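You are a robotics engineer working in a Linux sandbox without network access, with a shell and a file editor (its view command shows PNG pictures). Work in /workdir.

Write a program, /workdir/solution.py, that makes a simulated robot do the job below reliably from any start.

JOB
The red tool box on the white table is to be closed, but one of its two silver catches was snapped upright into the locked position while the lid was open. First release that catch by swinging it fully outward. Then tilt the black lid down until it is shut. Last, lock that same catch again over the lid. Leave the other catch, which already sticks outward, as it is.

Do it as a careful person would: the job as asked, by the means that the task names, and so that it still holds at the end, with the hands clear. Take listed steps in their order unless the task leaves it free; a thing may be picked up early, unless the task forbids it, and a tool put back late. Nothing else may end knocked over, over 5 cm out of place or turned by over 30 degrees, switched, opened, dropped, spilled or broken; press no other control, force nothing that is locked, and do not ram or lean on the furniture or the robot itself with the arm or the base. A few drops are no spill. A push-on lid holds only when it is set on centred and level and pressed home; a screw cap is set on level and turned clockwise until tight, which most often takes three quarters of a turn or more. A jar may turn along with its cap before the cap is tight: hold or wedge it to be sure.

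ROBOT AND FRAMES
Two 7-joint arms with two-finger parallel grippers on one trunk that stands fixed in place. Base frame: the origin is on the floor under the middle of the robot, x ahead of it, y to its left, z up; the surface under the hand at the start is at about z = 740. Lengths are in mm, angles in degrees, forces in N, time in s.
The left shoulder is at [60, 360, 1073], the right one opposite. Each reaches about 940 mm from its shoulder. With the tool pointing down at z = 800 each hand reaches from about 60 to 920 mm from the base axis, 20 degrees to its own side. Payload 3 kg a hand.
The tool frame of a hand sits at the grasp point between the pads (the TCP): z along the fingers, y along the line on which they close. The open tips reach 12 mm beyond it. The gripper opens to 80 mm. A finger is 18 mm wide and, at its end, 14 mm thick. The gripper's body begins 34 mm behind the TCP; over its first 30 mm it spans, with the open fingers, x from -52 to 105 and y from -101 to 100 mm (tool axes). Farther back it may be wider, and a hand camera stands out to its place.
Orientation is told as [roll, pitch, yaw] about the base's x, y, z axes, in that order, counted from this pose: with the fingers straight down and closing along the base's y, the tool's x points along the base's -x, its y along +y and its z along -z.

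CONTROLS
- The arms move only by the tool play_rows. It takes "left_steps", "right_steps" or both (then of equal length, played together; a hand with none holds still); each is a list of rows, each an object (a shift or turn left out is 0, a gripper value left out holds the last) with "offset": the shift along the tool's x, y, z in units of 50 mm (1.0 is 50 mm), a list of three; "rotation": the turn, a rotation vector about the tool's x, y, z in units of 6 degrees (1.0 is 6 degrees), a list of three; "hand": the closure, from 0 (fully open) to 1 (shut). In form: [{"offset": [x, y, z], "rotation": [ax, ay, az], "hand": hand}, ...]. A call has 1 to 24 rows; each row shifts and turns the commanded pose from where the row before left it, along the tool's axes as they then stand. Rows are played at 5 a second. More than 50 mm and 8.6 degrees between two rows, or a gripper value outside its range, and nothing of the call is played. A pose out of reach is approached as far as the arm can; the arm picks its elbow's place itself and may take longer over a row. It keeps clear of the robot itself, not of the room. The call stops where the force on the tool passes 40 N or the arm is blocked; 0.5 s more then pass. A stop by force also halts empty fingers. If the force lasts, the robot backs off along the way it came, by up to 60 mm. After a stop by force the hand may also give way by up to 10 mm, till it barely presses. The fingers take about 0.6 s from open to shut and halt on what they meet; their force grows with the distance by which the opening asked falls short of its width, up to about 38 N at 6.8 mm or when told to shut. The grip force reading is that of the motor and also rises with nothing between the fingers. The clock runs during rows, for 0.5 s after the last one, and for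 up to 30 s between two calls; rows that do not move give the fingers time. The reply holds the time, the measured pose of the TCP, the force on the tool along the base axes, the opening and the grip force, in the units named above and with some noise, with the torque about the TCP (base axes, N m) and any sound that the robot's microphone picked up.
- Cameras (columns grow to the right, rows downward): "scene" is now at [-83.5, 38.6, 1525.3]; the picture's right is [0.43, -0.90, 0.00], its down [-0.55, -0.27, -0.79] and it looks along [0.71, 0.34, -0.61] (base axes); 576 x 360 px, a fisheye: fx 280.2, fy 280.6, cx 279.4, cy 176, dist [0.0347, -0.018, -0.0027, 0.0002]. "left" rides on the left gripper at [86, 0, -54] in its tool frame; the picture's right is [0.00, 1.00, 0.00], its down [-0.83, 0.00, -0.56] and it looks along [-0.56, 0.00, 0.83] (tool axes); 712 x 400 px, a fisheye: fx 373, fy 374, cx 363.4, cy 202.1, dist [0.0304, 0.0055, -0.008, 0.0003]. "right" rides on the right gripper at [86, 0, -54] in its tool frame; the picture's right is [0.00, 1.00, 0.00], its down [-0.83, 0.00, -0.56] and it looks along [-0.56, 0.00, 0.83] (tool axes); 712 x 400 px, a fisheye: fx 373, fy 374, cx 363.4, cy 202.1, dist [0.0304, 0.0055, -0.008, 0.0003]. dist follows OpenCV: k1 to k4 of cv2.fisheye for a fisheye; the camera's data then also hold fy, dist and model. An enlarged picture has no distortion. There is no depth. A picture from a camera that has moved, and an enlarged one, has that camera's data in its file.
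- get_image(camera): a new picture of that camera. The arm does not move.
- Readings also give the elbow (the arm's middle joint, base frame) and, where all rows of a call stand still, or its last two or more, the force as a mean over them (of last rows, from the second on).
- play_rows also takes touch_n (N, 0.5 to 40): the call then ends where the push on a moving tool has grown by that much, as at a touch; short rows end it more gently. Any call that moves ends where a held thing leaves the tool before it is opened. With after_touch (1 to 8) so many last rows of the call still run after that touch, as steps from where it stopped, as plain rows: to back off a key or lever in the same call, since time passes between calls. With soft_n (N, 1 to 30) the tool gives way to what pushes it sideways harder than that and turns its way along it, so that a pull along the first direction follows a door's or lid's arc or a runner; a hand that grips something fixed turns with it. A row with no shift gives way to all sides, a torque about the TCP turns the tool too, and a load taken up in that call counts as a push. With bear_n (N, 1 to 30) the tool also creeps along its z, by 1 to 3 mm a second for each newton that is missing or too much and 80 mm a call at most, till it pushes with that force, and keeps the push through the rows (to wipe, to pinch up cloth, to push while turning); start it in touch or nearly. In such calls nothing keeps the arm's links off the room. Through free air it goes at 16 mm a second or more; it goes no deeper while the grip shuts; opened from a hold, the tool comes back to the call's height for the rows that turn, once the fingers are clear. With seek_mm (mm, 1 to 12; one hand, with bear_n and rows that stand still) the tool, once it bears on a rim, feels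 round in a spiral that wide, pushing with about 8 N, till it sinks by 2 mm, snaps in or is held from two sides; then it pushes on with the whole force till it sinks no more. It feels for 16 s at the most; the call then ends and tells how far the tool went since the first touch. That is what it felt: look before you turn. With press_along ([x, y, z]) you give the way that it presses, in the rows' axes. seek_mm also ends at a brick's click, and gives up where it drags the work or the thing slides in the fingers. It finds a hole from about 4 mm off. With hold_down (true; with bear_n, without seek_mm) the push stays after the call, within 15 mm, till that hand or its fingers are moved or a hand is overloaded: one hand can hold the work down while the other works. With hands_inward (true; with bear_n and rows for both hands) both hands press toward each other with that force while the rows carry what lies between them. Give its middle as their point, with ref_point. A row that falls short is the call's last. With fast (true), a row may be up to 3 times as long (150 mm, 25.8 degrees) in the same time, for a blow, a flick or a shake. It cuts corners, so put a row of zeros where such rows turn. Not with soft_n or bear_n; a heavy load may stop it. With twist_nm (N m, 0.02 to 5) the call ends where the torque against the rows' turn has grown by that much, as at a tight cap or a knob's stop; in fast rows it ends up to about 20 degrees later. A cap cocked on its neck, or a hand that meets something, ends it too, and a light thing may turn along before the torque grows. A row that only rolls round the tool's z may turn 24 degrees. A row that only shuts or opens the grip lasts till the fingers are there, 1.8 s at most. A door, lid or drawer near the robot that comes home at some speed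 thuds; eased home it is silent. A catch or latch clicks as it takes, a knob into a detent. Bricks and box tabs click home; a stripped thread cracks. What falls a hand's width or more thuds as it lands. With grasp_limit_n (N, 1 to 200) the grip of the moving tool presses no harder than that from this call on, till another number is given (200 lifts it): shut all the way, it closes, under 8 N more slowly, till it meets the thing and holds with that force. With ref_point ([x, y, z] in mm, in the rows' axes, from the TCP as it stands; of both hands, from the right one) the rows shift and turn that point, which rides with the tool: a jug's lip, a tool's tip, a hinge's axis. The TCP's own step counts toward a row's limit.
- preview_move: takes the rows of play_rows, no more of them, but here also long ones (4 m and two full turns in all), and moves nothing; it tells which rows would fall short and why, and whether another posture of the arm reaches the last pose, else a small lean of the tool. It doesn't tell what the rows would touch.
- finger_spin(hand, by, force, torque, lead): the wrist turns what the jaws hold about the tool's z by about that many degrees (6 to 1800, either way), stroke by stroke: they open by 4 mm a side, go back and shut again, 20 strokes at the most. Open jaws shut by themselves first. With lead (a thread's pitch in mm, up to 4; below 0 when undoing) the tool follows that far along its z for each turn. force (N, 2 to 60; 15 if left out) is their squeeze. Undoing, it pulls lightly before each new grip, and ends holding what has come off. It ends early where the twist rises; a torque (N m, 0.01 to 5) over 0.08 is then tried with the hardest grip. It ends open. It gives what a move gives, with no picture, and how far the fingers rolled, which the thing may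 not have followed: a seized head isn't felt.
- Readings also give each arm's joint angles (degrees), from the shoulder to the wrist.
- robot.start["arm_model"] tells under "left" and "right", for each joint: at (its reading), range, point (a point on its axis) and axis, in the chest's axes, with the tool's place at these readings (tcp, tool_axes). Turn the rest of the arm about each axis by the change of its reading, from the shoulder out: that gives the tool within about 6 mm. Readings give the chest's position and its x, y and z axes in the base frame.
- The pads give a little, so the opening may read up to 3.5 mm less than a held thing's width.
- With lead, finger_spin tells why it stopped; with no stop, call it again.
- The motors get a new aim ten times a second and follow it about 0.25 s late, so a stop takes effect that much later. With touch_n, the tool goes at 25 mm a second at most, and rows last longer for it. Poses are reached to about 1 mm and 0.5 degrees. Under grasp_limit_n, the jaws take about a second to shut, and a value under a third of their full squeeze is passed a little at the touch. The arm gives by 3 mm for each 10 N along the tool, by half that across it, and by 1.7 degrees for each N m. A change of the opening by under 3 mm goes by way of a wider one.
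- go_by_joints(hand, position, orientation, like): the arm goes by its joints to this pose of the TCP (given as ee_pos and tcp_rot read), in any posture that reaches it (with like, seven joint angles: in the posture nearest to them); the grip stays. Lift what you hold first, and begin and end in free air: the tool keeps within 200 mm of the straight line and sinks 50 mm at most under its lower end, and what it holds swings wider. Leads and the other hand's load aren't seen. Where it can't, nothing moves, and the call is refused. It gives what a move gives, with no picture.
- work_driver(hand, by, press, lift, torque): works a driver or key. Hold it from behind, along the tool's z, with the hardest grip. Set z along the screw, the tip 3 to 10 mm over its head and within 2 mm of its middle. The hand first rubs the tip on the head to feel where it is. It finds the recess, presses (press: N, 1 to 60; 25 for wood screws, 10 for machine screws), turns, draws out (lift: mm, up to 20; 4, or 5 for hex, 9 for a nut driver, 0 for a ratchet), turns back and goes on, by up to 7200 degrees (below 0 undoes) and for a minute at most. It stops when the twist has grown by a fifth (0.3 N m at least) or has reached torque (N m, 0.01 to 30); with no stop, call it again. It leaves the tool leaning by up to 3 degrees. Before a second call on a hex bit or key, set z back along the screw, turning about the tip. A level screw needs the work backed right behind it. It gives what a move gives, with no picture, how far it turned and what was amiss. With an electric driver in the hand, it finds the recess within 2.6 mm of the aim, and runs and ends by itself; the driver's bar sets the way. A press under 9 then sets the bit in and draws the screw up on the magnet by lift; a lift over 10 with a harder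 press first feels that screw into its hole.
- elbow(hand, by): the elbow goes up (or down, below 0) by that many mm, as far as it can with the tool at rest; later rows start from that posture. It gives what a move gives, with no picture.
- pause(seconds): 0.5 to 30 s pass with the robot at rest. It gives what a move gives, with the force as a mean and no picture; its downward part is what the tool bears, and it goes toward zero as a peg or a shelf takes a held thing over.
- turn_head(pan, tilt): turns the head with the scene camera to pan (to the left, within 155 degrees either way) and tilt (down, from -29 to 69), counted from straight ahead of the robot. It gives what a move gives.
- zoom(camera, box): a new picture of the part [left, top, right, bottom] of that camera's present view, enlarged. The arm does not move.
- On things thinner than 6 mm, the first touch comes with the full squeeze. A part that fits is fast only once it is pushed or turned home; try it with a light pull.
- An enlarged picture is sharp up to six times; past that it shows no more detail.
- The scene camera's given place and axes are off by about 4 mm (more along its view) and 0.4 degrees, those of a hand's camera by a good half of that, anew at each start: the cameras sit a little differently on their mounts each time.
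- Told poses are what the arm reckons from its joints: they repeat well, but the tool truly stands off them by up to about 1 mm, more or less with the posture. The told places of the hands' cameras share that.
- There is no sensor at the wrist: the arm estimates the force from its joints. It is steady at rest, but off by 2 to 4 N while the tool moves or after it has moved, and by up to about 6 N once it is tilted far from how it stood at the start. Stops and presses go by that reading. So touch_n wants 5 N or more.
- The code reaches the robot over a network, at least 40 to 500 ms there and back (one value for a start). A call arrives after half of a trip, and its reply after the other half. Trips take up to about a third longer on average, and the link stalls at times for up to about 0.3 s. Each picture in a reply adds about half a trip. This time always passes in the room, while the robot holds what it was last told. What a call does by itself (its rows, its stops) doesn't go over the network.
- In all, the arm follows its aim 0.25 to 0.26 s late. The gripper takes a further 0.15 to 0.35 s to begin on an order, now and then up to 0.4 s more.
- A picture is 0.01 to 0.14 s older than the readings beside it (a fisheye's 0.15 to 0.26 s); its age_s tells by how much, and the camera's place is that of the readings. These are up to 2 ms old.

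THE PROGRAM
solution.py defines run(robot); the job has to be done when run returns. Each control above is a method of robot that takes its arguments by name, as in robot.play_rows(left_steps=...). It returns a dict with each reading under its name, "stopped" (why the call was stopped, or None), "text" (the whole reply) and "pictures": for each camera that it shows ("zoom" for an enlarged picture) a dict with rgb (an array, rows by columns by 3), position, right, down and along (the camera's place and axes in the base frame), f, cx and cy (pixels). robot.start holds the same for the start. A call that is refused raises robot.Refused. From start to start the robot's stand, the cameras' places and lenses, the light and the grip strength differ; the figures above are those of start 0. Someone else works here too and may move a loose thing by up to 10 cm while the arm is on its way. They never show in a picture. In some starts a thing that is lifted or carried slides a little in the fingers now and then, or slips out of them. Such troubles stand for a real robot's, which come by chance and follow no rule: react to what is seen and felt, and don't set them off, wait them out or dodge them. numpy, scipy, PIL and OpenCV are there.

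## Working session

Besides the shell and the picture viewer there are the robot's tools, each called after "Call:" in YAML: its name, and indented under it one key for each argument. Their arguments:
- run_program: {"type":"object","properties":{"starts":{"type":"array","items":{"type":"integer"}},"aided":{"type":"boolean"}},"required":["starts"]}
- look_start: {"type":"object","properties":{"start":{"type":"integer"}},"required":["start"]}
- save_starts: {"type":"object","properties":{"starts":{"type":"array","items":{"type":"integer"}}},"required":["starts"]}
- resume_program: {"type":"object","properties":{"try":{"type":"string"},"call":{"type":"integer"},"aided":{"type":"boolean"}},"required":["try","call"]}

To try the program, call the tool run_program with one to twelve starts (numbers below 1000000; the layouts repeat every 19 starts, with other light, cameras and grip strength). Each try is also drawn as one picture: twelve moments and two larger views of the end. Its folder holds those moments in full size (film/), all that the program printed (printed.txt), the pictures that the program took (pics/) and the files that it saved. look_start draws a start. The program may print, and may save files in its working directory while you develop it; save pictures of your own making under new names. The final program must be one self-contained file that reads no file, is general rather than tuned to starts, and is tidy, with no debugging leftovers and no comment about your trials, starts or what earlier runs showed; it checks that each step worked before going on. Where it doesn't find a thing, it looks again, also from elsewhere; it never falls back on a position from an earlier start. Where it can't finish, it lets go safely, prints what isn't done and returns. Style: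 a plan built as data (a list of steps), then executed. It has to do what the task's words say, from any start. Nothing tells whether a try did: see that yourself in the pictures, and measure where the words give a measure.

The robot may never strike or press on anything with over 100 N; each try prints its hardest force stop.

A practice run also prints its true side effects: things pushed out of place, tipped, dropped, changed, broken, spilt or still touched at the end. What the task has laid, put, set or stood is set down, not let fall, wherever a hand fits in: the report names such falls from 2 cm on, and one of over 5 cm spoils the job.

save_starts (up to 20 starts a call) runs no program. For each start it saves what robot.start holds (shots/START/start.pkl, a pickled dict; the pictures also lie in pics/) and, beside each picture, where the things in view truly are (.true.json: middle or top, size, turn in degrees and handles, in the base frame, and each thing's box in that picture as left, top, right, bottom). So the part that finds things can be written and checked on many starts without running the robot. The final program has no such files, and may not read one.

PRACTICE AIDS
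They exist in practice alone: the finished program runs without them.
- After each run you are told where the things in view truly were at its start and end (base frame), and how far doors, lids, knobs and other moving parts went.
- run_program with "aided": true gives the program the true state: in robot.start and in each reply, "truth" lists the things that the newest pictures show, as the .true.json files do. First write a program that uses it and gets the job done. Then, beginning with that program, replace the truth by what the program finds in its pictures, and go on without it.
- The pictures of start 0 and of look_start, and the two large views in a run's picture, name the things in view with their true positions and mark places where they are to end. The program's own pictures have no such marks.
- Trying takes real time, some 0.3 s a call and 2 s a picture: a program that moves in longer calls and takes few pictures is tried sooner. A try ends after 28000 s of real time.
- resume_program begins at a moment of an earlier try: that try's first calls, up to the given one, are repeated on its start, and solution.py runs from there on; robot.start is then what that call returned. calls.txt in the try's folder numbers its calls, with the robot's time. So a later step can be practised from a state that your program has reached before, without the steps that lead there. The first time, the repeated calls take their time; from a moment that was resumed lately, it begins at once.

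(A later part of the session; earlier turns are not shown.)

```bash
cd /workdir; cat dev/main.py
```

```text
"""Close the tool box: release the upright catch, ease the lid down, lock that catch again.

The box is found by fitting a model of its red outline to the pictures. The hand on the
side of the catches works the catch with shut fingertips and serves as the main camera.
The other hand takes the lid down by its carrying handle. Lengths in mm, angles in degrees.
"""
from dataclasses import dataclass, replace
from typing import Callable, Optional

import cv2
import numpy as np
from scipy.ndimage import map_coordinates
from scipy.optimize import least_squares
from scipy.spatial.transform import Rotation

# The box, in its own frame: the origin lies under its middle, x runs along it away from
# the robot, y points to the hinge and z up.
HALF_LENGTH, HALF_WIDTH, HEIGHT = 199.0, 103.5, 122.6
CORNER_RADIUS, FOOT_RADIUS = 15.0, 10.0
HINGE_Y, HINGE_Z, LID_DEPTH, LID_OPEN = 107.5, 124.0, 211.0, 105.0
LID_BALANCE = 66.0                       # below this angle the lid falls by itself
BAR_OUT, BAR_UP, BAR_HALF_LENGTH, BAR_RADIUS = 107.5, 87.5, 55.0, 7.0
CATCH_X, CATCH_Y, CATCH_Z, CATCH_OPEN = 112.0, -106.5, 93.0, 80.0
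PLATE_LENGTH, PLATE_HALF_WIDTH, PLATE_INNER, PLATE_OUTER = 60.0, 18.0, 9.5, 12.5
HOOK_AT = 47.5                           # from the catch's pivot to the end of its hook

# The robot.
TABLE_Z = 740.0
TIP, FINGER_HALF_WIDTH, PAD_BACK, FULL_OPENING = 12.0, 9.0, 6.5, 80.0
WRIST_BACK, EASY_REACH = 207.0, 755.0    # TCP to wrist; shoulder to wrist, elbow still bent
FINGERS_DOWN = np.diag([-1.0, 1.0, -1.0])
ROWS_PER_CALL, ROW_SHIFT, ROW_TURN = 24, 50.0, 6.0
UP = np.array([0.0, 0.0, 1.0])
ATTEMPTS = 4


class Setback(Exception):
    """An attempt went wrong; the step may be tried again."""


def sin(angle):
    return np.sin(np.radians(angle))


def cos(angle):
    return np.cos(np.radians(angle))


def unit(vectors):
    return vectors / (np.linalg.norm(vectors, axis=-1, keepdims=True) + 1e-12)


def tool_axes(z, x):
    """The tool's axes with the fingers along z and the camera towards x."""
    y = unit(np.cross(z, x))
    return np.column_stack([np.cross(y, z), y, z])


# ---------------------------------------------------------------- the model of the box

@dataclass(frozen=True)
class Box:
    origin: np.ndarray
    yaw: float
    side: int = 1                        # 1 with the hinge to the robot's left, else -1

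    def vector(self, x, y, z):
        x, y, z = np.broadcast_arrays(x, self.side * np.asarray(y), z)
        c, s = cos(self.yaw), sin(self.yaw)
        return np.stack([c * x - s * y, s * x + c * y, z], axis=-1)

    def point(self, x, y, z):
        return self.origin + self.vector(x, y, z)

    def on_lid(self, angle, x, out, up):
        """A point of the lid, `out` from the hinge and `up` from the lid's rim."""
        return self.point(x, HINGE_Y - out * cos(angle) + up * sin(angle),
                          HINGE_Z + out * sin(angle) + up * cos(angle))

    def on_catch(self, end, angle, x, along, out):
        """A point of the catch at that end, `along` its plate and `out` from its pivot."""
        return self.point(end * CATCH_X + x, CATCH_Y - along * sin(angle) - out * cos(angle),
                          CATCH_Z + along * cos(angle) - out * sin(angle))

    def distance(self, other):
        """How far the ends of the box lie from those of the other."""
        ends = np.array([-HALF_LENGTH, HALF_LENGTH])
        return np.linalg.norm(self.point(ends, 0, 0) - other.point(ends, 0, 0), axis=1).max()


def ground_plan():
    """Points round the box's rounded ground plan, and their outward normals."""
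    a, b = HALF_LENGTH - CORNER_RADIUS, HALF_WIDTH - CORNER_RADIUS
    corners = np.array([[a, b], [-a, b], [-a, -b], [a, -b], [a, b]])
    centres, angles = [], []
    for k in range(4):
        wall = np.linspace(corners[k], corners[k + 1], 16 if k % 2 else 32)[1:-1]
        centres += [corners[k]] * 10 + list(wall)
        angles += list(90 * k + np.linspace(0, 90, 10)) + [90 * k + 90] * len(wall)
    normals = np.column_stack([cos(angles), sin(angles)])
    return np.array(centres) + CORNER_RADIUS * normals, normals


PLAN_POINTS, PLAN_NORMALS = ground_plan()


def red_outline(box, eye, shut):
    """The border of the red as seen from eye: points, tangents and ways out of the red."""
    foot, normal = box.point(*PLAN_POINTS.T, 0.0), box.vector(*PLAN_NORMALS.T, 0.0)
    tangent = np.cross(UP, normal)
    ahead = ((eye - foot) * normal).sum(axis=1)
    facing = ahead > 0
    slope = np.arctan2(eye[2] - box.origin[2] - FOOT_RADIUS, ahead + FOOT_RADIUS)[:, None]
    fillet = foot + FOOT_RADIUS * ((np.sin(slope) - 1) * normal + (1 - np.cos(slope)) * UP)
    rim = facing if shut else ~facing
    parts = [(fillet[facing], tangent[facing], normal[facing] - UP),
             (foot[rim] + HEIGHT * UP, tangent[rim], UP - normal[rim] if shut else UP + normal[rim])]
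    heights = np.linspace(0.15, 0.85, 10)[:, None] * HEIGHT
    for k in np.flatnonzero(facing & ~(np.roll(facing, 1) & np.roll(facing, -1))):
        parts.append((foot[k] + heights * UP, np.tile(UP, (10, 1)), np.tile(normal[k], (10, 1))))
    return [np.vstack(column) for column in zip(*parts)]


# ---------------------------------------------------------------- seeing

class Picture:
    """A fisheye picture with its camera's model and the colour layers that are used."""

    def __init__(self, data):
        self.eye = np.array(data["position"], float)
        self.axes = np.array([data["right"], data["down"], data["along"]], float)
        self.focal = np.array([data["f"], data.get("fy", data["f"])])
        self.centre = np.array([data["cx"], data["cy"]])
        self.lens = np.append(np.array(data["dist"], float)[::-1], 1.0)
        rgb = cv2.GaussianBlur(np.asarray(data["rgb"], np.float32), (0, 0), 0.6)
        self.brightness = rgb.max(axis=2)
        self.pale = rgb[..., 1:].mean(axis=2)
        self.red = rgb[..., 0] - self.pale
        self.redness = self.red / (rgb[..., 0] + 15)
        self.red_mask = cv2.GaussianBlur((self.redness > 0.4).astype(np.float32), (0, 0), 1.5)

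    def project(self, points):
        local = (points - self.eye) @ self.axes.T
        off_axis = np.hypot(local[..., 0], local[..., 1]) + 1e-9
        angle = np.arctan2(off_axis, local[..., 2])
        radius = angle * np.polyval(self.lens, np.minimum(angle, 1.4) ** 2)
        return self.centre + self.focal * local[..., :2] * (radius / off_axis)[..., None]

    def ray(self, pixel):
        offset = (pixel - self.centre) / self.focal
        radius = angle = np.linalg.norm(offset)
        for _ in range(6):
            angle = radius / np.polyval(self.lens, angle ** 2)
        return np.append(np.sin(angle) * unit(offset), np.cos(angle)) @ self.axes

    @staticmethod
    def read(layer, pixels):
        """The layer's values at these pixels; NaN outside the picture."""
        return map_coordinates(layer, [pixels[..., 1], pixels[..., 0]], order=1, cval=np.nan)

    def at(self, layer, points):
        return self.read(layer, self.project(points))


def red_places(picture):
    """Places on the table where large red patches of the picture would stand."""
    _, _, stats, centres = cv2.connectedComponentsWithStats((picture.red_mask > 0.5).astype(np.uint8))
    for area, centre in zip(stats[1:, cv2.CC_STAT_AREA], centres[1:]):
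        ray = picture.ray(centre)
        if ray[2] < -0.1:
            length = (TABLE_Z + HEIGHT / 2 - picture.eye[2]) / ray[2]
            place = picture.eye + length * ray - HEIGHT / 2 * UP
            if area * (length / picture.focal[0]) ** 2 > 10000 and np.hypot(*place[:2]) < 1300:
                yield place


def search_box(pictures, guesses, shut):
    """The pose, on a grid round the guesses, whose outline best parts red from not red."""
    steps = np.arange(-140.0, 141.0, 14.0)
    shifts = np.array([[x, y, 0.0] for x in steps for y in steps])[:, None]
    best_score, best = -1.0, None
    for guess in guesses:
        scores = np.zeros(len(shifts))
        for picture in pictures:
            points, _, out = (part[::4] for part in red_outline(guess, picture.eye, shut))
            inside = picture.at(picture.red_mask, points - 10 * out + shifts)
            outside = picture.at(picture.red_mask, points + 10 * out + shifts)
            scores += np.nan_to_num(inside * (1 - outside)).mean(axis=1)
        if scores.max() > best_score:
            best_score = scores.max()
            best = replace(guess, origin=guess.origin + shifts[scores.argmax(), 0])
    return best


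def find_edges(picture, points, tangents, outs, span):
    """Look for the edge of the red within span mm of each outline point.

    Gives the pixels found, the ways out of the red there, and which were found and in view.
    """
    pixels = picture.project(points)
    normals = unit(picture.project(points + tangents) - pixels)[:, ::-1] * [-1, 1]
    normals *= np.sign(((picture.project(points + outs) - pixels) * normals).sum(axis=1))[:, None]
    reach = max(3, round(span * picture.focal[0] / np.median(np.linalg.norm(points - picture.eye, axis=1))))
    offsets = np.arange(-reach - 3, reach + 3.25, 0.5)
    lines = pixels[:, None] + offsets[:, None] * normals[:, None]
    red, redness = picture.read(picture.red, lines), picture.read(picture.redness, lines)
    drop = np.nan_to_num(red[:, 4:-8] - red[:, 8:-4])
    plausible = (redness[:, :-12] > 0.4) & (redness[:, 12:] < 0.3) & (drop > 5)
    rows, peak = np.arange(len(points)), (drop * plausible).argmax(axis=1).clip(1, drop.shape[1] - 2)
    before, top, after = (drop[rows, peak + k] for k in (-1, 0, 1))
    fraction = np.clip(0.5 * (before - after) / np.minimum(before - 2 * top + after, -1e-6), -1, 1)
    edges = pixels + (offsets[peak + 6] + 0.5 * fraction)[:, None] * normals
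    return edges, normals, plausible[rows, peak], np.isfinite(picture.read(picture.red, pixels))


def fit_box(pictures, box, shut):
    """Refine a pose on the edges of the red. Gives it and the share of the outline that fits."""
    for span in (16, 8, 4):
        matches, in_view = [], 0
        for picture in pictures:
            points, tangents, outs = red_outline(box, picture.eye, shut)
            edges, normals, found, seen = find_edges(picture, points, tangents, outs, span)
            matches.append((picture, points[found] - box.origin, edges[found], normals[found]))
            in_view += seen.sum()
        if sum(len(match[1]) for match in matches) < 30:
            return box, 0.0

        def misfit(change):
            turn = Rotation.from_euler("z", change[3], degrees=True).as_matrix()
            return np.concatenate([
                ((picture.project(box.origin + change[:3] + points @ turn.T) - edges) * normals).sum(axis=1)
                for picture, points, edges, normals in matches])

        fit = least_squares(misfit, np.zeros(4), loss="soft_l1", f_scale=0.5)
        box = replace(box, origin=box.origin + fit.x[:3], yaw=box.yaw + fit.x[3])
    return box, (np.abs(fit.fun) < 1.5).sum() / max(in_view, 1)


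def locate(pictures, guesses, states):
    """The box near one of the guesses and whether its lid is down, or None if it isn't seen."""
    if not guesses:
        return None
    fits = [(*fit_box(pictures, search_box(pictures, guesses, shut), shut), shut) for shut in states]
    box, share, shut = max(fits, key=lambda fit: fit[1])
    if share < 0.5 or abs(box.origin[2] - TABLE_Z) > 30:
        return None
    return box, shut


def hinge_side(pictures, box):
    """The side of the box on which the dark open lid stands."""
    x, out = np.meshgrid(np.linspace(-0.8, 0.8, 9) * HALF_LENGTH, np.linspace(0.2, 0.9, 6) * LID_DEPTH)

    def brightness(side):
        points = replace(box, side=side).on_lid(LID_OPEN, x, out, 25.0)
        shares = [picture.at(picture.brightness, points) / picture.brightness.mean() for picture in pictures]
        return np.nan_to_num(shares, nan=1.0).mean()

    return min((1, -1), key=brightness)


def lid_angle(picture, box):
    """The lid's angle, from where the red bar of its handle shows; None if that isn't seen."""
    angles = np.arange(-6.0, LID_OPEN + 8, 0.25)
    bar = box.on_lid(angles[:, None], np.linspace(-1, 1, 12) * BAR_HALF_LENGTH, BAR_OUT, BAR_UP)
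    across = BAR_RADIUS * unit(np.cross(bar - picture.eye, box.vector(1.0, 0, 0)))

    def red(offsets):
        return np.mean([picture.at(picture.red_mask, bar + k * across) for k in offsets], axis=0)

    flanks = np.maximum(red([-1.9, -1.5, -1.1]), red([1.1, 1.5, 1.9]))
    scores = np.nan_to_num(red([-0.9, -0.45, 0, 0.45, 0.9]) - flanks).mean(axis=1)
    return angles[scores.argmax()] if scores.max() > 0.35 else None


def catch_angle(picture, box, end):
    """A catch's angle, from where its pale plate shows before the box; None if it isn't seen."""
    angles = np.arange(-8.0, CATCH_OPEN + 10, 0.5)
    middle = (PLATE_INNER + PLATE_OUTER) / 2

    def pale(x, along):
        points = box.on_catch(end, angles[:, None], x, np.asarray(along), middle)
        return np.log(picture.at(picture.pale, points) + 10)

    def stands_out(along):
        sides = [pale(k * (PLATE_HALF_WIDTH - 5), along) - pale(k * (PLATE_HALF_WIDTH + 5), along)
                 for k in (-1, 1)]
        return np.clip(np.nan_to_num(sides) / 0.4, 0, 1).mean(axis=(0, 2))

    across = np.linspace(-0.6, 0.6, 5) * PLATE_HALF_WIDTH
    step = np.nan_to_num(pale(across, PLATE_LENGTH - 1) - pale(across, PLATE_LENGTH + 4))
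    scores = (stands_out(np.linspace(12, PLATE_LENGTH - 2, 12))
              - stands_out(np.linspace(PLATE_LENGTH + 4, PLATE_LENGTH + 12, 4))
              + np.tanh(step).mean(axis=1))
    return angles[scores.argmax()] if scores.max() > 0.6 else None


# ---------------------------------------------------------------- moving

@dataclass(frozen=True)
class Move:
    """One hand's way through poses (place, tool axes), at `pace` mm a row."""
    name: str
    hand: str
    poses: list
    pace: float = 30.0
    opening: Optional[float] = None
    touch: Optional[float] = None        # the growth in force that ends the move


class Rig:
    """The robot, with its newest readings."""

    def __init__(self, robot):
        self.robot = robot
        self.now = robot.start
        self.sounds = ""

    def pose(self, hand):
        turn = Rotation.from_euler("xyz", self.now[hand + "_tcp_rot"], degrees=True)
        return np.array(self.now[hand + "_ee_pos"], float), turn.as_matrix() @ FINGERS_DOWN

    def opening(self, hand):
        return self.now[hand + "_grip_width"]

    def shoulder(self, hand):
        start = self.robot.start
        point = start["arm_model"][hand]["point"][0]
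        return np.array(start["chest position"]) + np.array(point) @ np.array(start["chest axes"])

    def pictures(self, *cameras):
        self.now = self.robot.pause(seconds=0.5)
        return [Picture(self.robot.get_image(camera=name)["pictures"][name]) for name in cameras]

    def rows(self, move):
        place, axes = self.pose(move.hand)
< truncated lines 338-341 >
..._rotvec(degrees=True)
            count = int(max(np.linalg.norm(goal - place) / move.pace, np.linalg.norm(turn) / 7.5)) + 1
            row_turn = Rotation.from_rotvec(turn / count, degrees=True).as_matrix()
            for _ in range(count):
                rows.append({"offset": (axes.T @ (goal - place) / count / ROW_SHIFT).tolist(),
                             "rotation": (turn / count / ROW_TURN).tolist(), **grip})
                axes = axes @ row_turn
            place = goal
        return rows

    def play(self, move):
        """Play a move; tells whether it ran to its end."""
        rows = self.rows(move)
        options = {} if move.touch is None else {"touch_n": move.touch}
        self.sounds = ""
        for first in range(0, len(rows), ROWS_PER_CALL):
            self.now = self.robot.play_rows(**{move.hand + "_steps": rows[first:first + ROWS_PER_CALL]}, **options)
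            self.sounds += " ".join(line for line in self.now["text"].splitlines() if line.startswith("heard"))
            if self.now["stopped"]:
                return False
        return True

    def follow(self, *moves):
        """Play moves that have to arrive."""
        for move in moves:
            if not self.play(move):
                raise Setback(f"stopped on the way {move.name}: {self.now['stopped']}")
            if np.linalg.norm(self.pose(move.hand)[0] - move.poses[-1][0]) > 8:
                raise Setback(f"the {move.hand} hand fell short on the way {move.name}")

    def grip(self, hand, opening, force=20):
        self.now = self.robot.play_rows(**{hand + "_steps": [{"hand": 1 - opening / FULL_OPENING}]},
                                        grasp_limit_n=force)


# ---------------------------------------------------------------- the job

class Job:
    """What is known about the box, and the actions and checks that the plan is made of."""

    def __init__(self, robot):
        self.rig = Rig(robot)
        self.box = None
        self.shut = False
        self.end = None                  # the end of the box whose catch is worked: -1 or 1
        self.view = None                 # the newest picture of the box's front
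        self.engaged = set()             # hands that are close to the box

    @property
    def catch_hand(self):
        return "right" if self.box.side > 0 else "left"

    @property
    def lid_hand(self):
        return "left" if self.box.side > 0 else "right"

    # Poses

    def from_front(self, tilt):
        """Fingers tilted from straight down towards the hinge, the camera above them."""
        return tool_axes(self.box.vector(0, sin(tilt), -cos(tilt)), self.box.vector(0, cos(tilt), sin(tilt)))

    def across(self, tilt, lean):
        """Jaws across the box, tilted towards the hinge, the wrist leaning to the robot."""
        z = self.box.vector(sin(lean), cos(lean) * sin(tilt), -cos(lean) * cos(tilt))
        return tool_axes(z, self.box.vector(-1.0, 0, 0))

    def least_lean(self, hand, poses_at, most):
        """The least lean with which the arm reaches the poses with ease."""
        for lean in range(0, most, 5):
            wrists = np.array([place - WRIST_BACK * axes[:, 2] for place, axes in poses_at(lean)])
            if np.linalg.norm(wrists - self.rig.shoulder(hand), axis=1).max() < EASY_REACH:
                return lean
        return most

    def round_bar(self, angle, lean, back=0.0):
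        """The pose with the handle's bar resting behind the pads, or `back` short of that."""
        axes = self.across(np.interp(angle, [0, LID_OPEN], [0, 5]) - angle, lean)
        behind = PAD_BACK + (BAR_RADIUS + FINGER_HALF_WIDTH * sin(lean)) / cos(lean)
        return self.box.on_lid(angle, -35.0, BAR_OUT - 3, BAR_UP) + (behind - back) * axes[:, 2], axes

    # Looking

    def look_round(self, attempt):
        """Pictures of the whole table, each attempt from elsewhere."""
        if attempt:
            for hand in ("left", "right"):
                place = self.rig.shoulder(hand) * [1, 0.7, 1] + [480 - 60 * attempt, 0, 220]
                self.rig.follow(Move("up for a wider view", hand, [(place, FINGERS_DOWN)]))
        self.rig.now = self.rig.robot.turn_head(pan=(0, 0, 35, -35)[attempt], tilt=42)
        return self.rig.pictures("scene", "left", "right")

    def find_box(self):
        """Find the box anywhere on the table."""
        for attempt in range(4):
            pictures = self.look_round(attempt)
            places = []
            for place in (place for picture in pictures for place in red_places(picture)):
                if all(np.linalg.norm(place - other) > 80 for other in places):
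                    places.append(place)
            guesses = [Box(place, yaw) for place in places for yaw in np.arange(-60.0, 61.0, 6.0)]
            sight = locate(pictures, guesses, (False,) if self.box is None else (False, True))
            if sight:
                side = hinge_side(pictures, sight[0]) if self.box is None else self.box.side
                self.box, self.shut = replace(sight[0], side=side), sight[1]
                return
        raise Setback("the tool box is not to be seen")

    def track(self, hand):
        """Update the box's pose from this hand's camera; gives how far it has moved, or None."""
        [picture] = self.rig.pictures(hand)
        guesses = [replace(self.box, yaw=self.box.yaw + turn) for turn in np.arange(-30.0, 31.0, 6.0)]
        sight = locate([picture], guesses, (False, True))
        if sight is None:
            return None
        moved = self.box.distance(sight[0])
        self.box, self.shut = sight
        self.view = picture
        return moved

    def survey(self):
        """Look at the front of the box, with both catches and the lid's seam."""
        for _ in range(ATTEMPTS):
            place = self.box.point(50.0 * (self.end or -1), -HALF_WIDTH - 205, 217.0)
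            if np.linalg.norm(place - self.rig.pose(self.catch_hand)[0]) > 15:
                self.rig.follow(Move("to the front of the box", self.catch_hand,
                                     [(place, self.from_front(84))], opening=0))
            moved = self.track(self.catch_hand)
            if moved is None:
                self.find_box()
            elif moved < 25:
                return
        raise Setback("no steady view of the box")

    def choose_catch(self):
        """Tell the upright catch from the one that sticks out."""
        if self.box is None:
            self.find_box()
        self.survey()
        angles = {end: catch_angle(self.view, self.box, end) for end in (-1, 1)}
        upright = [end for end, angle in angles.items() if angle is not None and angle < 30]
        if len(upright) != 1:
            self.rig.follow(Move("away for another look", self.catch_hand,
                                 [(self.box.point(0, -HALF_WIDTH - 220, 260.0), self.from_front(80))]))
            raise Setback("no single upright catch is to be seen")
        self.end = upright[0]

    # Checks

    def catch_is_chosen(self):
        return self.end is not None

    def catch_is_out(self):
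        self.survey()
        angle = catch_angle(self.view, self.box, self.end)
        return angle is not None and angle > CATCH_OPEN - 5

    def lid_is_shut(self):
        self.survey()
        angle = lid_angle(self.view, self.box)
        return self.shut and angle is not None and angle < 2.5

    def catch_is_locked(self):
        if not self.lid_is_shut():
            return False
        angle = catch_angle(self.view, self.box, self.end)
        return angle is not None and angle < 4

    def hands_are_clear(self):
        return not self.engaged

    # Actions

    def release_catch(self):
        """Draw the catch outward with the fingertips, then press it down to its stop."""
        hand, rig = self.catch_hand, self.rig
        if self.shut:
            raise Setback("the lid lies on the catch")

        def tip(out, up, lean):
            drop = TIP * cos(lean) + (FINGER_HALF_WIDTH - 2) * sin(lean)
            return self.box.point(self.end * CATCH_X, CATCH_Y - out, CATCH_Z + up + drop), self.across(0, lean)

        for _ in range(ATTEMPTS):
            lean = self.least_lean(hand, lambda lean: [tip(-26, 100, lean)], 30)
            rig.follow(Move("over the catch", hand, [tip(-26, 85, lean)], opening=0))
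            self.engaged.add(hand)
            moved = self.track(hand)
            if moved is None or self.shut:
                raise Setback("the open box is no longer under the hand")
            if moved < 8:
                break
        else:
            raise Setback("the box does not stay in place")
        rig.follow(Move("behind the catch", hand, [tip(-26, 41, lean)], pace=5, touch=8),
                   Move("out with the catch", hand, [tip(18, 41, lean), tip(42, 24, lean)], pace=4))
        stop = HOOK_AT * cos(CATCH_OPEN) + 1
        rig.play(Move("down to the catch's stop", hand, [tip(44, stop - 5, lean)], pace=2, touch=6))
        self.withdraw(hand)

    def shut_lid(self):
        """Close the fingers under the handle's bar and take the lid down along its arc.

        The bar lies loose behind the pads: it cannot get out, yet it has play, so the light
        box is neither lifted nor dragged.
        """
        hand, rig = self.lid_hand, self.rig
        if self.shut:
            raise Setback("the lid is down but not home")

        def arc(start, stop, step):
            count = int(abs(start - stop) / step) + 2
            return [self.round_bar(angle, lean) for angle in np.linspace(start, stop, count)[1:]]

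        for _ in range(ATTEMPTS):
            lean = self.least_lean(hand, lambda lean: [self.round_bar(a, lean) for a in (0, LID_OPEN)], 15)
            ready = self.round_bar(LID_OPEN, lean, back=135)
            over = [] if hand in self.engaged else [(ready[0] + self.box.vector(-40, 0, 230.0), self.across(-35, lean))]
            rig.follow(Move("behind the lid", hand, over + [ready], opening=36))
            self.engaged.add(hand)
            moved = self.track(self.catch_hand)
            if moved is None or self.shut:
                raise Setback("the open box is no longer before the hand")
            if moved < 8:
                break
        else:
            raise Setback("the box does not stay in place")
        angle = lid_angle(rig.pictures(hand)[0], self.box)
        if angle is None or angle < LID_BALANCE - 10:
            raise Setback("the lid's handle is not to be seen")
        angle = min(angle, LID_OPEN)
        rig.follow(Move("up to the handle", hand, [self.round_bar(angle, lean, back=45)], pace=15))
        moved = self.track(self.catch_hand)
        if moved is None or moved > 8:
            raise Setback("the box has been moved")
        rig.follow(Move("past the bar", hand, [self.round_bar(angle, lean, back=5)], pace=4, touch=8),
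                   Move("against the lid", hand, arc(angle, angle - 7, 1)))
        rig.grip(hand, 6)
        rig.pictures(hand)
        for a0, a1 in ((angle-7,85),(85,70),(70,55),(55,30),(30,8)):
            rig.follow(Move("down with the lid %d"%a1, hand, arc(a0, a1, 2.5)))
        rig.follow(Move("home with the lid", hand, arc(8, -0.5, 0.5)))
        rig.play(Move("onto the lid", hand, [self.round_bar(0, lean, back=-14)], pace=1, touch=6))
        self.withdraw(hand)

    def lock_catch(self):
        """Get the fingertips under the catch, swing it up and push until it clicks."""
        hand, rig = self.catch_hand, self.rig
        if not self.shut:
            raise Setback("the lid is not down")

        def edge_at(angle, clear=0.0, back=0.0):
            """The pose with the fingertips' upper edge on the catch's outer face."""
            axes = self.from_front(55)
            edge = self.box.on_catch(self.end, angle, 0.0, HOOK_AT, PLATE_OUTER + clear)
            return edge - FINGER_HALF_WIDTH * axes[:, 0] - (TIP + back) * axes[:, 2], axes

        for _ in range(ATTEMPTS):
            rig.follow(Move("before the catch", hand, [edge_at(CATCH_OPEN, 14, back=120)], opening=0))
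            self.engaged.add(hand)
            moved = self.track(hand)
            if moved is None or not self.shut:
                raise Setback("the shut box is no longer before the hand")
            if moved < 8:
                break
        else:
            raise Setback("the box does not stay in place")
        rig.follow(Move("up to the catch", hand, [edge_at(CATCH_OPEN, 14, back=50)], pace=15),
                   Move("under the catch", hand, [edge_at(CATCH_OPEN, 14)], pace=5, touch=8),
                   Move("up with the catch", hand, [edge_at(a) for a in np.arange(CATCH_OPEN, 9, -5)], pace=5))
        for angle in np.arange(3.0, -10.0, -2.0):
            if not rig.play(Move("home with the catch", hand, [edge_at(angle)], pace=1.5)) or "click" in rig.sounds:
                break
        self.withdraw(hand)

    def withdraw(self, hand):
        """Let go, back the hand out along its fingers and raise it clear of the box."""
        rig = self.rig
        if hand == self.lid_hand:
            rig.grip(hand, 36)
        place, axes = rig.pose(hand)
        poses = [(place - 70 * axes[:, 2], axes)]
        if hand == self.lid_hand:
            high = poses[0][0] + self.box.vector(-100.0, 0, 0)
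            high[2] = self.box.origin[2] + HINGE_Z + LID_DEPTH + 90
            poses += [(high, axes), (high + self.box.vector(-80.0, 100.0, 40.0), FINGERS_DOWN)]
        if rig.play(Move("away from the box", hand, poses, pace=20)):
            self.engaged.discard(hand)

    def clear_hands(self):
        for hand in sorted(self.engaged):
            self.withdraw(hand)


# ---------------------------------------------------------------- the plan

@dataclass(frozen=True)
class Step:
    name: str
    action: Callable
    check: Callable


PLAN = [
    Step("find the box and its upright catch", Job.choose_catch, Job.catch_is_chosen),
    Step("swing that catch fully outward", Job.release_catch, Job.catch_is_out),
    Step("tilt the lid down until it is shut", Job.shut_lid, Job.lid_is_shut),
    Step("lock that catch over the lid", Job.lock_catch, Job.catch_is_locked),
    Step("take the hands clear", Job.clear_hands, Job.hands_are_clear),
]


def carry_out(step, job, refused):
    """Act and check in turn until the check holds; tells whether it did."""
    for attempts_left in range(ATTEMPTS, -1, -1):
        try:
            job.clear_hands()
            if step.check(job):
                return True
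            if attempts_left:
                step.action(job)
        except (Setback, refused) as trouble:
            print(f"{step.name}: {trouble}")
    return False


def run(robot):
    job = Job(robot)
    for index, step in enumerate(PLAN):
        if not carry_out(step, job, robot.Refused):
            print("Not done: " + "; ".join(rest.name for rest in PLAN[index:]))
            return
        print(f"Done: {step.name}")
```

```bash
cd /workdir; cat dev/log.py dev/aid.py; cat dev/ov.py dev/t4.py dev/mont.py; ls runs runs/007_start20
```

```text
# ---- development logging
import pickle as _pk
_LOG=open('log.txt','w') if False else None
def _p(*a):
    with open('log.txt','a') as f: print(*a,file=f)
def _truth(l):
    tr={t['name']:t for t in l.get('truth',[])}
    b=tr.get('tool box')
    return [tr[n].get('now') if n in tr else '-' for n in ('left tool box catch','tool box lid','right tool box catch')], (b['centre'],b['yaw'],b['tilt']) if b else (tr.get('tool box lid',{}).get('pivot'),'pivot')
_play=Rig.play
def _play2(s,m):
    r=_play(s,m);l=s.now;h=m.hand
    _p(f"{l['time_s']:5.1f} {m.name[:22]:22}",l[h+'_ee_pos'],'F',l[h+'_wrist_force'],'w',l[h+'_grip_width'],'' if r else 'STOP '+l['stopped'][:70],s.sounds,*_truth(l))
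    return r
Rig.play=_play2
_grip=Rig.grip
def _grip2(s,h,o,**k):
    _grip(s,h,o,**k);l=s.now
    _p(f"{l['time_s']:5.1f} grip {o}",l[h+'_ee_pos'],'F',l[h+'_wrist_force'],'w',l[h+'_grip_width'],l[h+'_gripper_force'],[x for x in l['text'].splitlines() if x.startswith('heard')] or '',*_truth(l))
Rig.grip=_grip2
_fit=fit_box
def fit_box(p,b,shut):
    r=_fit(p,b,shut);_p('        fit',len(p),'shut' if shut else 'open',r[0].origin.round(1),round(r[0].yaw,2),round(r[1],2));return r
_ca=catch_angle
def catch_angle(p,b,e):
    r=_ca(p,b,e);_p('        catch',e,r);return r
_la=lid_angle
def lid_angle(p,b):
    r=_la(p,b);_p('        lid',r);return r

# ---- truth-driven variant
_S={'n':0,'tr':{}}
_pics=Rig.pictures
def _pics2(s,*cams):
    s.now=s.robot.pause(seconds=0.5);out=[]
    for c in cams:
        r=s.robot.get_image(camera=c);_S['tr'].update({t['name']:t for t in r['truth']})
        _S['n']+=1;_pk.dump((c,r['pictures'][c],dict(_S['tr']),{k:v for k,v in r.items() if k not in('pictures','truth')}),open(f"v{_S['n']:02d}.pkl",'wb'))
        out.append(Picture(r['pictures'][c]))
    return out
Rig.pictures=_pics2
def locate(pictures,guesses,states):
    t=_S['tr']['tool box lid'];yaw=np.degrees(np.arctan2(-t['axis'][1],-t['axis'][0]))
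    b=Box(np.zeros(3),yaw);b=replace(b,origin=np.array(t['pivot'])-b.vector(0,HINGE_Y,HINGE_Z))
    return b,t['now']<20
def catch_angle(p,b,e): return _S['tr'].get('left tool box catch' if e<0 else 'right tool box catch',{'now':80})['now']
def lid_angle(p,b): return _S['tr']['tool box lid']['now']
import main as M,numpy as np,cv2
from cam import load
from PIL import Image
def overlay(d,b,shut,S=2,angles=(80,80),fit=True):
    p=M.Picture(d);im=cv2.resize(d['rgb'],None,fx=S,fy=S,interpolation=cv2.INTER_CUBIC)
    def dot(u,c): cv2.circle(im,(int(round((u[0]+.5)*S-.5)),int(round((u[1]+.5)*S-.5))),1 if S<3 else 2,c,-1)
    P,T,D=M.red_outline(b,p.eye,shut);e,n,f,s=M.find_edges(p,P,T,D,4)
    for u,ee,ff in zip(p.project(P),e,f):
        dot(u,(0,255,0) if ff else (0,0,255))
    for end,a in zip((-1,1),angles):
        if a is None: continue
        for x in(-18,18):
            for u in p.project(b.on_catch(end,a,x,np.linspace(0,60,7),11.)): dot(u,(0,255,255))
    return im
if __name__=='__main__':
    d=load('../runs/004_start0/look1.pkl');print({k:v for k,v in d.items() if k!='rgb'})
    a=overlay(d,M.Box(np.array([800,48.5,740]),0),False)[:520,400:]
    d=load('../runs/004_start0/look2.pkl')
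    b=overlay(d,M.Box(np.array([805,39.2,741.7]),0.06),True)[:520,400:]
    Image.fromarray(np.vstack([a,b])).save('v.png')
import main as M,pickle,json,time,numpy as np
from dataclasses import replace
for s in range(19):
    d=pickle.load(open(f'../shots/{s}/start.pkl','rb'));t0=time.time()
    H=[t for t in json.load(open(f'../shots/{s}/pics/000_left.true.json'))['things'] if t['name']=='tool box lid'][0]['pivot']
    pics=[M.Picture(d['pictures'][c]) for c in('scene','left','right')]
    places=[]
    for p in (p for q in pics for p in M.red_places(q)):
        if all(np.linalg.norm(p-o)>80 for o in places): places.append(p)
    g=[M.Box(p,y) for p in places for y in np.arange(-60.,61,6)]
    b,sh=M.fit_box(pics,M.search_box(pics,g,False),False)
    print(s,len(places),(b.origin-[H[0],H[1]-107.5,740]).round(1),round(b.yaw,2),round(sh,2),M.hinge_side(pics,b),round(time.time()-t0,1))
for f,o in(('004_start0/look1',[800,48,740]),('004_start0/look2',[800,48,740]),('004_start0/look3',[800,48,740]),('003_start2/a',[700,-51,740]),('004_start0/shut',[800,48,740])):
    p=M.Picture(pickle.load(open(f'../runs/{f}.pkl','rb')));t0=time.time()
    g=[M.Box(np.array(o,float)+[30,-55,0],y) for y in np.arange(-32.,31,6)]
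    for shut in(False,True):
        b,sh=M.fit_box([p],M.search_box([p],g,shut),shut);print(f,shut,b.origin.round(1),round(b.yaw,2),round(sh,2),M.catch_angle(p,b,-1),M.catch_angle(p,b,1),M.lid_angle(p,b),round(time.time()-t0,1))
print(M.lid_angle(M.Picture(pickle.load(open('../runs/004_start0/handle.pkl','rb'))),M.Box(np.array([800,48.5,740]),0)))
import sys
from PIL import Image
out=sys.argv[1];cols=int(sys.argv[2]);ims=[Image.open(f).convert('RGB') for f in sys.argv[3:]]
w=max(i.width for i in ims)
rows=[ims[i:i+cols] for i in range(0,len(ims),cols)]
H=sum(max(i.height for i in r) for r in rows)
W=Image.new('RGB',(w*cols,H));y=0
for r in rows:
    for k,i in enumerate(r): W.paste(i,(k*w,y))
    y+=max(i.height for i in r)
W.save(out)
runs:
002_start2
003_start2
004_start0
005_start2
006_start0
006_start1
006_start2
006_start3
007_start20
007_start23

runs/007_start20:
calls.txt
film
film.png
log.txt
pics
printed.txt
solution.py
v01.pkl
v02.pkl
v03.pkl
v04.pkl
v05.pkl
v06.pkl
v07.pkl
v08.pkl
v09.pkl
v10.pkl
v11.pkl
v12.pkl
v13.pkl
v14.pkl
v15.pkl
v16.pkl
```

```bash
cd /workdir; sed -n 330,345p dev/main.py; cat runs/007_start20/log.txt; cat runs/007_start23/log.txt; cat runs/007_start20/printed.txt
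```

```text
    def pictures(self, *cameras):
        self.now = self.robot.pause(seconds=0.5)
        return [Picture(self.robot.get_image(camera=name)["pictures"][name]) for name in cameras]

    def rows(self, move):
        place, axes = self.pose(move.hand)
        grip = {} if move.opening is None else {"hand": 1 - move.opening / FULL_OPENING}
        rows = []
        for goal, goal_axes in move.poses:
            turn = Rotation.from_matrix(axes.T @ goal_axes).as_rotvec(degrees=True)
            count = int(max(np.linalg.norm(goal - place) / move.pace, np.linalg.norm(turn) / 7.5)) + 1
            row_turn = Rotation.from_rotvec(turn / count, degrees=True).as_matrix()
            for _ in range(count):
                rows.append({"offset": (axes.T @ (goal - place) / count / ROW_SHIFT).tolist(),
                             "rotation": (turn / count / ROW_TURN).tolist(), **grip})
  6.4 to the front of the bo [700.3, -310.4, 956.7] F [-2.2, -4.6, -1.9] w 0.0   [0.0, 105.0, '-'] ([750.0, 106.0, 864.0], 'pivot')
 12.6 over the catch         [639.2, -81.7, 929.8] F [-1.2, -1.1, 1.1] w 0.0   [0.0, 105.0, 80.0] ([750.0, -3.0, 801.0], 0.0, 0)
 16.1 behind the catch       [638.7, -82.1, 886.3] F [-0.9, -1.4, 0.2] w 0.0   [0.0, 105.0, 80.0] ([750.0, -3.0, 801.0], 0.0, 0)
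 20.5 out with the catch     [637.1, -150.9, 869.4] F [-1.8, -0.2, 0.6] w 0.0   [60.6, 105.0, 80.0] ([750.0, -3.0, 801.0], 0.0, 0)
 23.4 down to the catch's st [638.0, -151.6, 853.6] F [-1.9, -0.1, 1.2] w 0.0 STOP stopped in row 11 (right hand): the force on the tool changed by as mu  [80.0, 105.0, 80.0] ([750.0, -3.0, 801.0], 0.0, 0)
 24.8 away from the box      [638.0, -151.5, 923.5] F [-2.9, 0.9, 0.6] w 0.0   [80.0, 105.0, 80.0] ([750.0, -3.0, 801.0], 0.0, 0)
 28.6 to the front of the bo [699.0, -309.5, 956.4] F [-1.5, -3.4, -2.2] w 0.0   [80.0, 105.0, '-'] ([750.0, 106.0, 864.0], 'pivot')
 35.7 behind the lid         [714.8, 337.5, 920.9] F [-1.5, 2.0, -0.3] w 36.3   [80.0, 105.0, '-'] ([750.0, 106.0, 864.0], 'pivot')
 40.0 up to the handle       [715.7, 248.6, 936.7] F [-1.2, 1.0, -1.2] w 36.3   [80.0, 105.0, '-'] ([750.0, 106.0, 864.0], 'pivot')
 43.8 past the bar           [714.9, 208.4, 943.3] F [-1.6, 0.9, -1.8] w 36.3   [80.0, 105.0, '-'] ([750.0, 106.0, 864.0], 'pivot')
 46.0 against the lid        [715.0, 194.5, 956.6] F [-1.8, 2.5, -3.7] w 36.0   [80.0, 100.3, '-'] ([750.0, 106.0, 864.0], 'pivot')
 49.6 grip 6 [715.1, 195.3, 957.1] F [-2.5, 4.7, -0.6] w 8.2 1.0  [80.0, 101.9, '-'] ([750.0, 105.0, 864.0], 'pivot')
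 52.5 down with the lid 85   [715.3, 170.2, 974.9] F [0.0, 3.7, 1.5] w 6.9   [80.0, 88.3, 80.0] ([750.0, -4.0, 801.0], 0.0, 0)
 54.5 down with the lid 70   [714.5, 140.1, 985.6] F [-0.6, 2.8, -0.8] w 6.6   [80.0, 73.1, 80.0] ([750.0, -4.0, 801.0], 0.0, 0)
 56.5 down with the lid 55   [715.1, 105.5, 990.5] F [0.7, 0.9, -2.1] w 6.6   [80.0, 53.8, 80.0] ([750.0, -4.0, 801.0], 0.0, 0)
 59.3 down with the lid 30   [715.4, 53.1, 979.8] F [-1.1, -1.4, -3.7] w 6.6   [80.0, 29.5, 80.0] ([750.0, -4.0, 801.0], 0.0, 0)
 61.7 down with the lid 8    [714.3, 13.3, 951.3] F [0.3, -0.9, -4.6] w 6.9   [80.0, 7.1, 80.0] ([750.0, -4.0, 801.0], 0.0, 0)
 65.8 home with the lid      [715.4, 0.4, 937.8] F [-0.3, 0.1, -0.7] w 6.6   [80.0, -0.0, 80.0] ([750.0, -4.0, 801.0], 0.0, 0)
 68.5 onto the lid           [715.5, 1.4, 931.8] F [1.0, 0.6, 1.4] w 6.6 STOP stopped in row 10 (left hand): the force on the tool changed by as muc  [80.0, -0.0, 80.0] ([750.0, -4.0, 801.0], 0.0, 0)
 69.7 grip 36 [715.5, 1.5, 931.8] F [0.6, -0.2, 0.3] w 35.6 0.1  [80.0, -0.0, 80.0] ([750.0, -4.0, 801.0], 0.0, 0)
 74.5 away from the box      [535.1, 101.1, 1204.3] F [1.0, 0.7, -1.5] w 35.6   [80.0, -0.0, 80.0] ([750.0, -4.0, 801.0], 0.0, 0)
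 78.6 before the catch       [637.9, -274.1, 884.4] F [-1.2, -2.1, -0.3] w 0.0   [80.0, -0.0, 80.0] ([750.0, -4.0, 801.0], 0.0, 0)
 81.4 up to the catch        [638.2, -215.6, 842.5] F [-3.4, -3.4, -0.6] w 0.0   [80.0, -0.0, 80.0] ([750.0, 105.0, 864.0], 'pivot')
 83.9 under the catch        [637.5, -175.8, 814.5] F [-3.3, -2.8, -2.1] w 0.0   [80.0, -0.0, 80.0] ([750.0, -4.0, 801.0], 0.0, 0)
 87.9 up with the catch      [638.3, -144.6, 876.9] F [-3.1, -1.9, -2.6] w 0.0   [8.6, -0.0, 80.0] ([750.0, -4.0, 801.0], 0.0, 0)
 89.5 home with the catch    [638.3, -139.5, 879.7] F [-3.1, -2.2, -1.8] w 0.0  heard: click [0.1, -0.0, 80.0] ([750.0, -4.0, 801.0], 0.0, 0)
 90.9 away from the box      [637.6, -197.1, 918.7] F [-2.5, -3.6, -1.7] w 0.0   [0.1, -0.0, 80.0] ([750.0, -4.0, 801.0], 0.0, 0)
 92.4 to the front of the bo [700.4, -310.4, 958.1] F [-0.7, -2.7, -1.0] w 0.0   [0.1, -0.0, 80.0] ([750.0, 105.0, 864.0], 'pivot')
  7.3 to the front of the bo [749.9, -260.2, 958.1] F [-0.4, 4.3, -2.5] w 0.0   [0.0, 105.0, '-'] ([800.0, 156.0, 864.0], 'pivot')
 14.1 over the catch         [688.1, -32.4, 930.4] F [0.7, -0.7, -0.7] w 0.0   [0.0, 105.0, 80.0] ([800.0, 47.0, 801.0], 0.0, 0)
 18.0 behind the catch       [688.5, -33.0, 886.5] F [0.0, 0.9, 0.5] w 0.0   [0.0, 105.0, 80.0] ([800.0, 47.0, 801.0], 0.0, 0)
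 22.5 out with the catch     [688.8, -100.2, 869.3] F [-0.8, 1.7, -0.5] w 0.0   [60.5, 105.0, 80.0] ([800.0, 47.0, 801.0], 0.0, 0)
 25.4 down to the catch's st [687.7, -101.8, 853.4] F [1.1, 0.0, 2.4] w 0.0 STOP stopped in row 11 (right hand): the force on the tool changed by as mu  [80.0, 105.0, 80.0] ([800.0, 47.0, 801.0], 0.0, 0)
 26.8 away from the box      [687.9, -101.4, 923.5] F [0.0, 0.7, -1.5] w 0.0   [80.0, 105.0, 80.0] ([800.0, 47.0, 801.0], 0.0, 0)
 30.7 to the front of the bo [750.5, -260.4, 955.6] F [0.8, 5.5, -3.8] w 0.0   [80.0, 105.0, '-'] ([800.0, 156.0, 864.0], 'pivot')
 38.1 behind the lid         [744.0, 383.4, 923.4] F [-2.2, 0.1, 0.2] w 36.0   [80.0, 105.0, '-'] ([800.0, 156.0, 864.0], 'pivot')
 42.9 up to the handle       [760.5, 295.6, 937.1] F [-2.0, -0.2, -1.6] w 36.0   [80.0, 105.0, '-'] ([800.0, 156.0, 864.0], 'pivot')
 47.1 past the bar           [765.8, 258.2, 942.8] F [-1.8, 0.2, -0.7] w 36.0   [80.0, 105.0, '-'] ([800.0, 156.0, 864.0], 'pivot')
 49.4 against the lid        [767.8, 243.2, 956.3] F [-1.8, 3.9, -0.4] w 35.6   [80.0, 99.4, '-'] ([800.0, 156.0, 864.0], 'pivot')
 50.6 grip 6 [767.7, 244.2, 957.3] F [-2.3, 5.2, 1.1] w 6.1 1.0  [80.0, 101.1, '-'] ([800.0, 155.0, 864.0], 'pivot')
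 54.0 down with the lid 85   [767.4, 218.2, 973.0] F [-2.1, 3.6, 1.0] w 6.1   [80.0, 86.7, 80.0] ([800.0, 46.0, 801.0], 0.0, 0)
 56.0 down with the lid 70   [767.3, 188.0, 985.1] F [-1.1, 0.0, 0.3] w 5.8   [80.0, 71.5, 80.0] ([800.0, 46.0, 801.0], 0.0, 0)
 58.1 down with the lid 55   [767.5, 154.6, 990.7] F [-1.3, -1.1, -1.3] w 5.8   [80.0, 54.3, 80.0] ([800.0, 46.0, 801.0], 0.0, 0)
 61.0 down with the lid 30   [767.9, 102.4, 978.7] F [-1.5, -3.2, -0.8] w 5.8   [80.0, 29.4, 80.0] ([800.0, 46.0, 801.0], 0.0, 0)
 63.5 down with the lid 8    [767.6, 63.2, 949.3] F [-1.9, -2.7, -3.7] w 5.8   [80.0, 6.5, 80.0] ([800.0, 46.0, 801.0], 0.0, 0)
 67.8 home with the lid      [768.4, 51.3, 938.3] F [-2.1, 0.5, -2.0] w 5.4   [80.0, -0.0, 80.0] ([800.0, 45.0, 801.0], 0.0, 0)
 70.4 onto the lid           [768.9, 50.8, 933.5] F [-0.4, 0.0, 0.4] w 5.4 STOP stopped in row 10 (left hand): the force on the tool changed by as muc  [80.0, -0.0, 80.0] ([800.0, 45.0, 801.0], 0.0, 0)
 71.7 grip 36 [768.8, 50.7, 933.7] F [-0.2, -0.4, 0.0] w 35.6 0.1  [80.0, -0.0, 80.0] ([800.0, 45.0, 801.0], 0.0, 0)
 76.6 away from the box      [576.6, 151.6, 1203.6] F [0.0, -0.4, -0.8] w 35.6   [80.0, -0.0, 80.0] ([800.0, 45.0, 801.0], 0.0, 0)
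 81.2 before the catch       [688.1, -225.2, 883.9] F [0.5, 1.3, -2.7] w 0.0   [80.0, -0.0, 80.0] ([800.0, 45.0, 801.0], 0.0, 0)
 84.4 up to the catch        [687.4, -166.9, 842.4] F [-0.5, 3.6, -2.7] w 0.0   [80.0, -0.0, 80.0] ([800.0, 154.0, 864.0], 'pivot')
 87.2 under the catch        [688.7, -125.7, 816.0] F [0.0, 3.2, -1.6] w 0.0   [80.0, -0.0, 80.0] ([800.0, 45.0, 801.0], 0.0, 0)
 91.3 up with the catch      [687.8, -95.9, 876.4] F [0.1, 1.9, -2.4] w 0.0   [10.0, -0.0, 80.0] ([800.0, 45.0, 801.0], 0.0, 0)
 93.0 home with the catch    [688.2, -90.4, 879.1] F [-1.3, 2.7, -2.6] w 0.0  heard: click [0.1, -0.0, 80.0] ([800.0, 45.0, 801.0], 0.0, 0)
 94.5 away from the box      [688.2, -147.3, 919.8] F [-0.3, 3.1, -2.8] w 0.0   [0.1, -0.0, 80.0] ([800.0, 45.0, 801.0], 0.0, 0)
 96.9 to the front of the bo [749.9, -261.7, 956.9] F [0.1, 4.3, -3.9] w 0.0   [0.1, -0.0, 80.0] ([800.0, 154.0, 864.0], 'pivot')
Done: find the box and its upright catch
Done: swing that catch fully outward
Done: tilt the lid down until it is shut
Done: lock that catch over the lid
Done: take the hands clear
```

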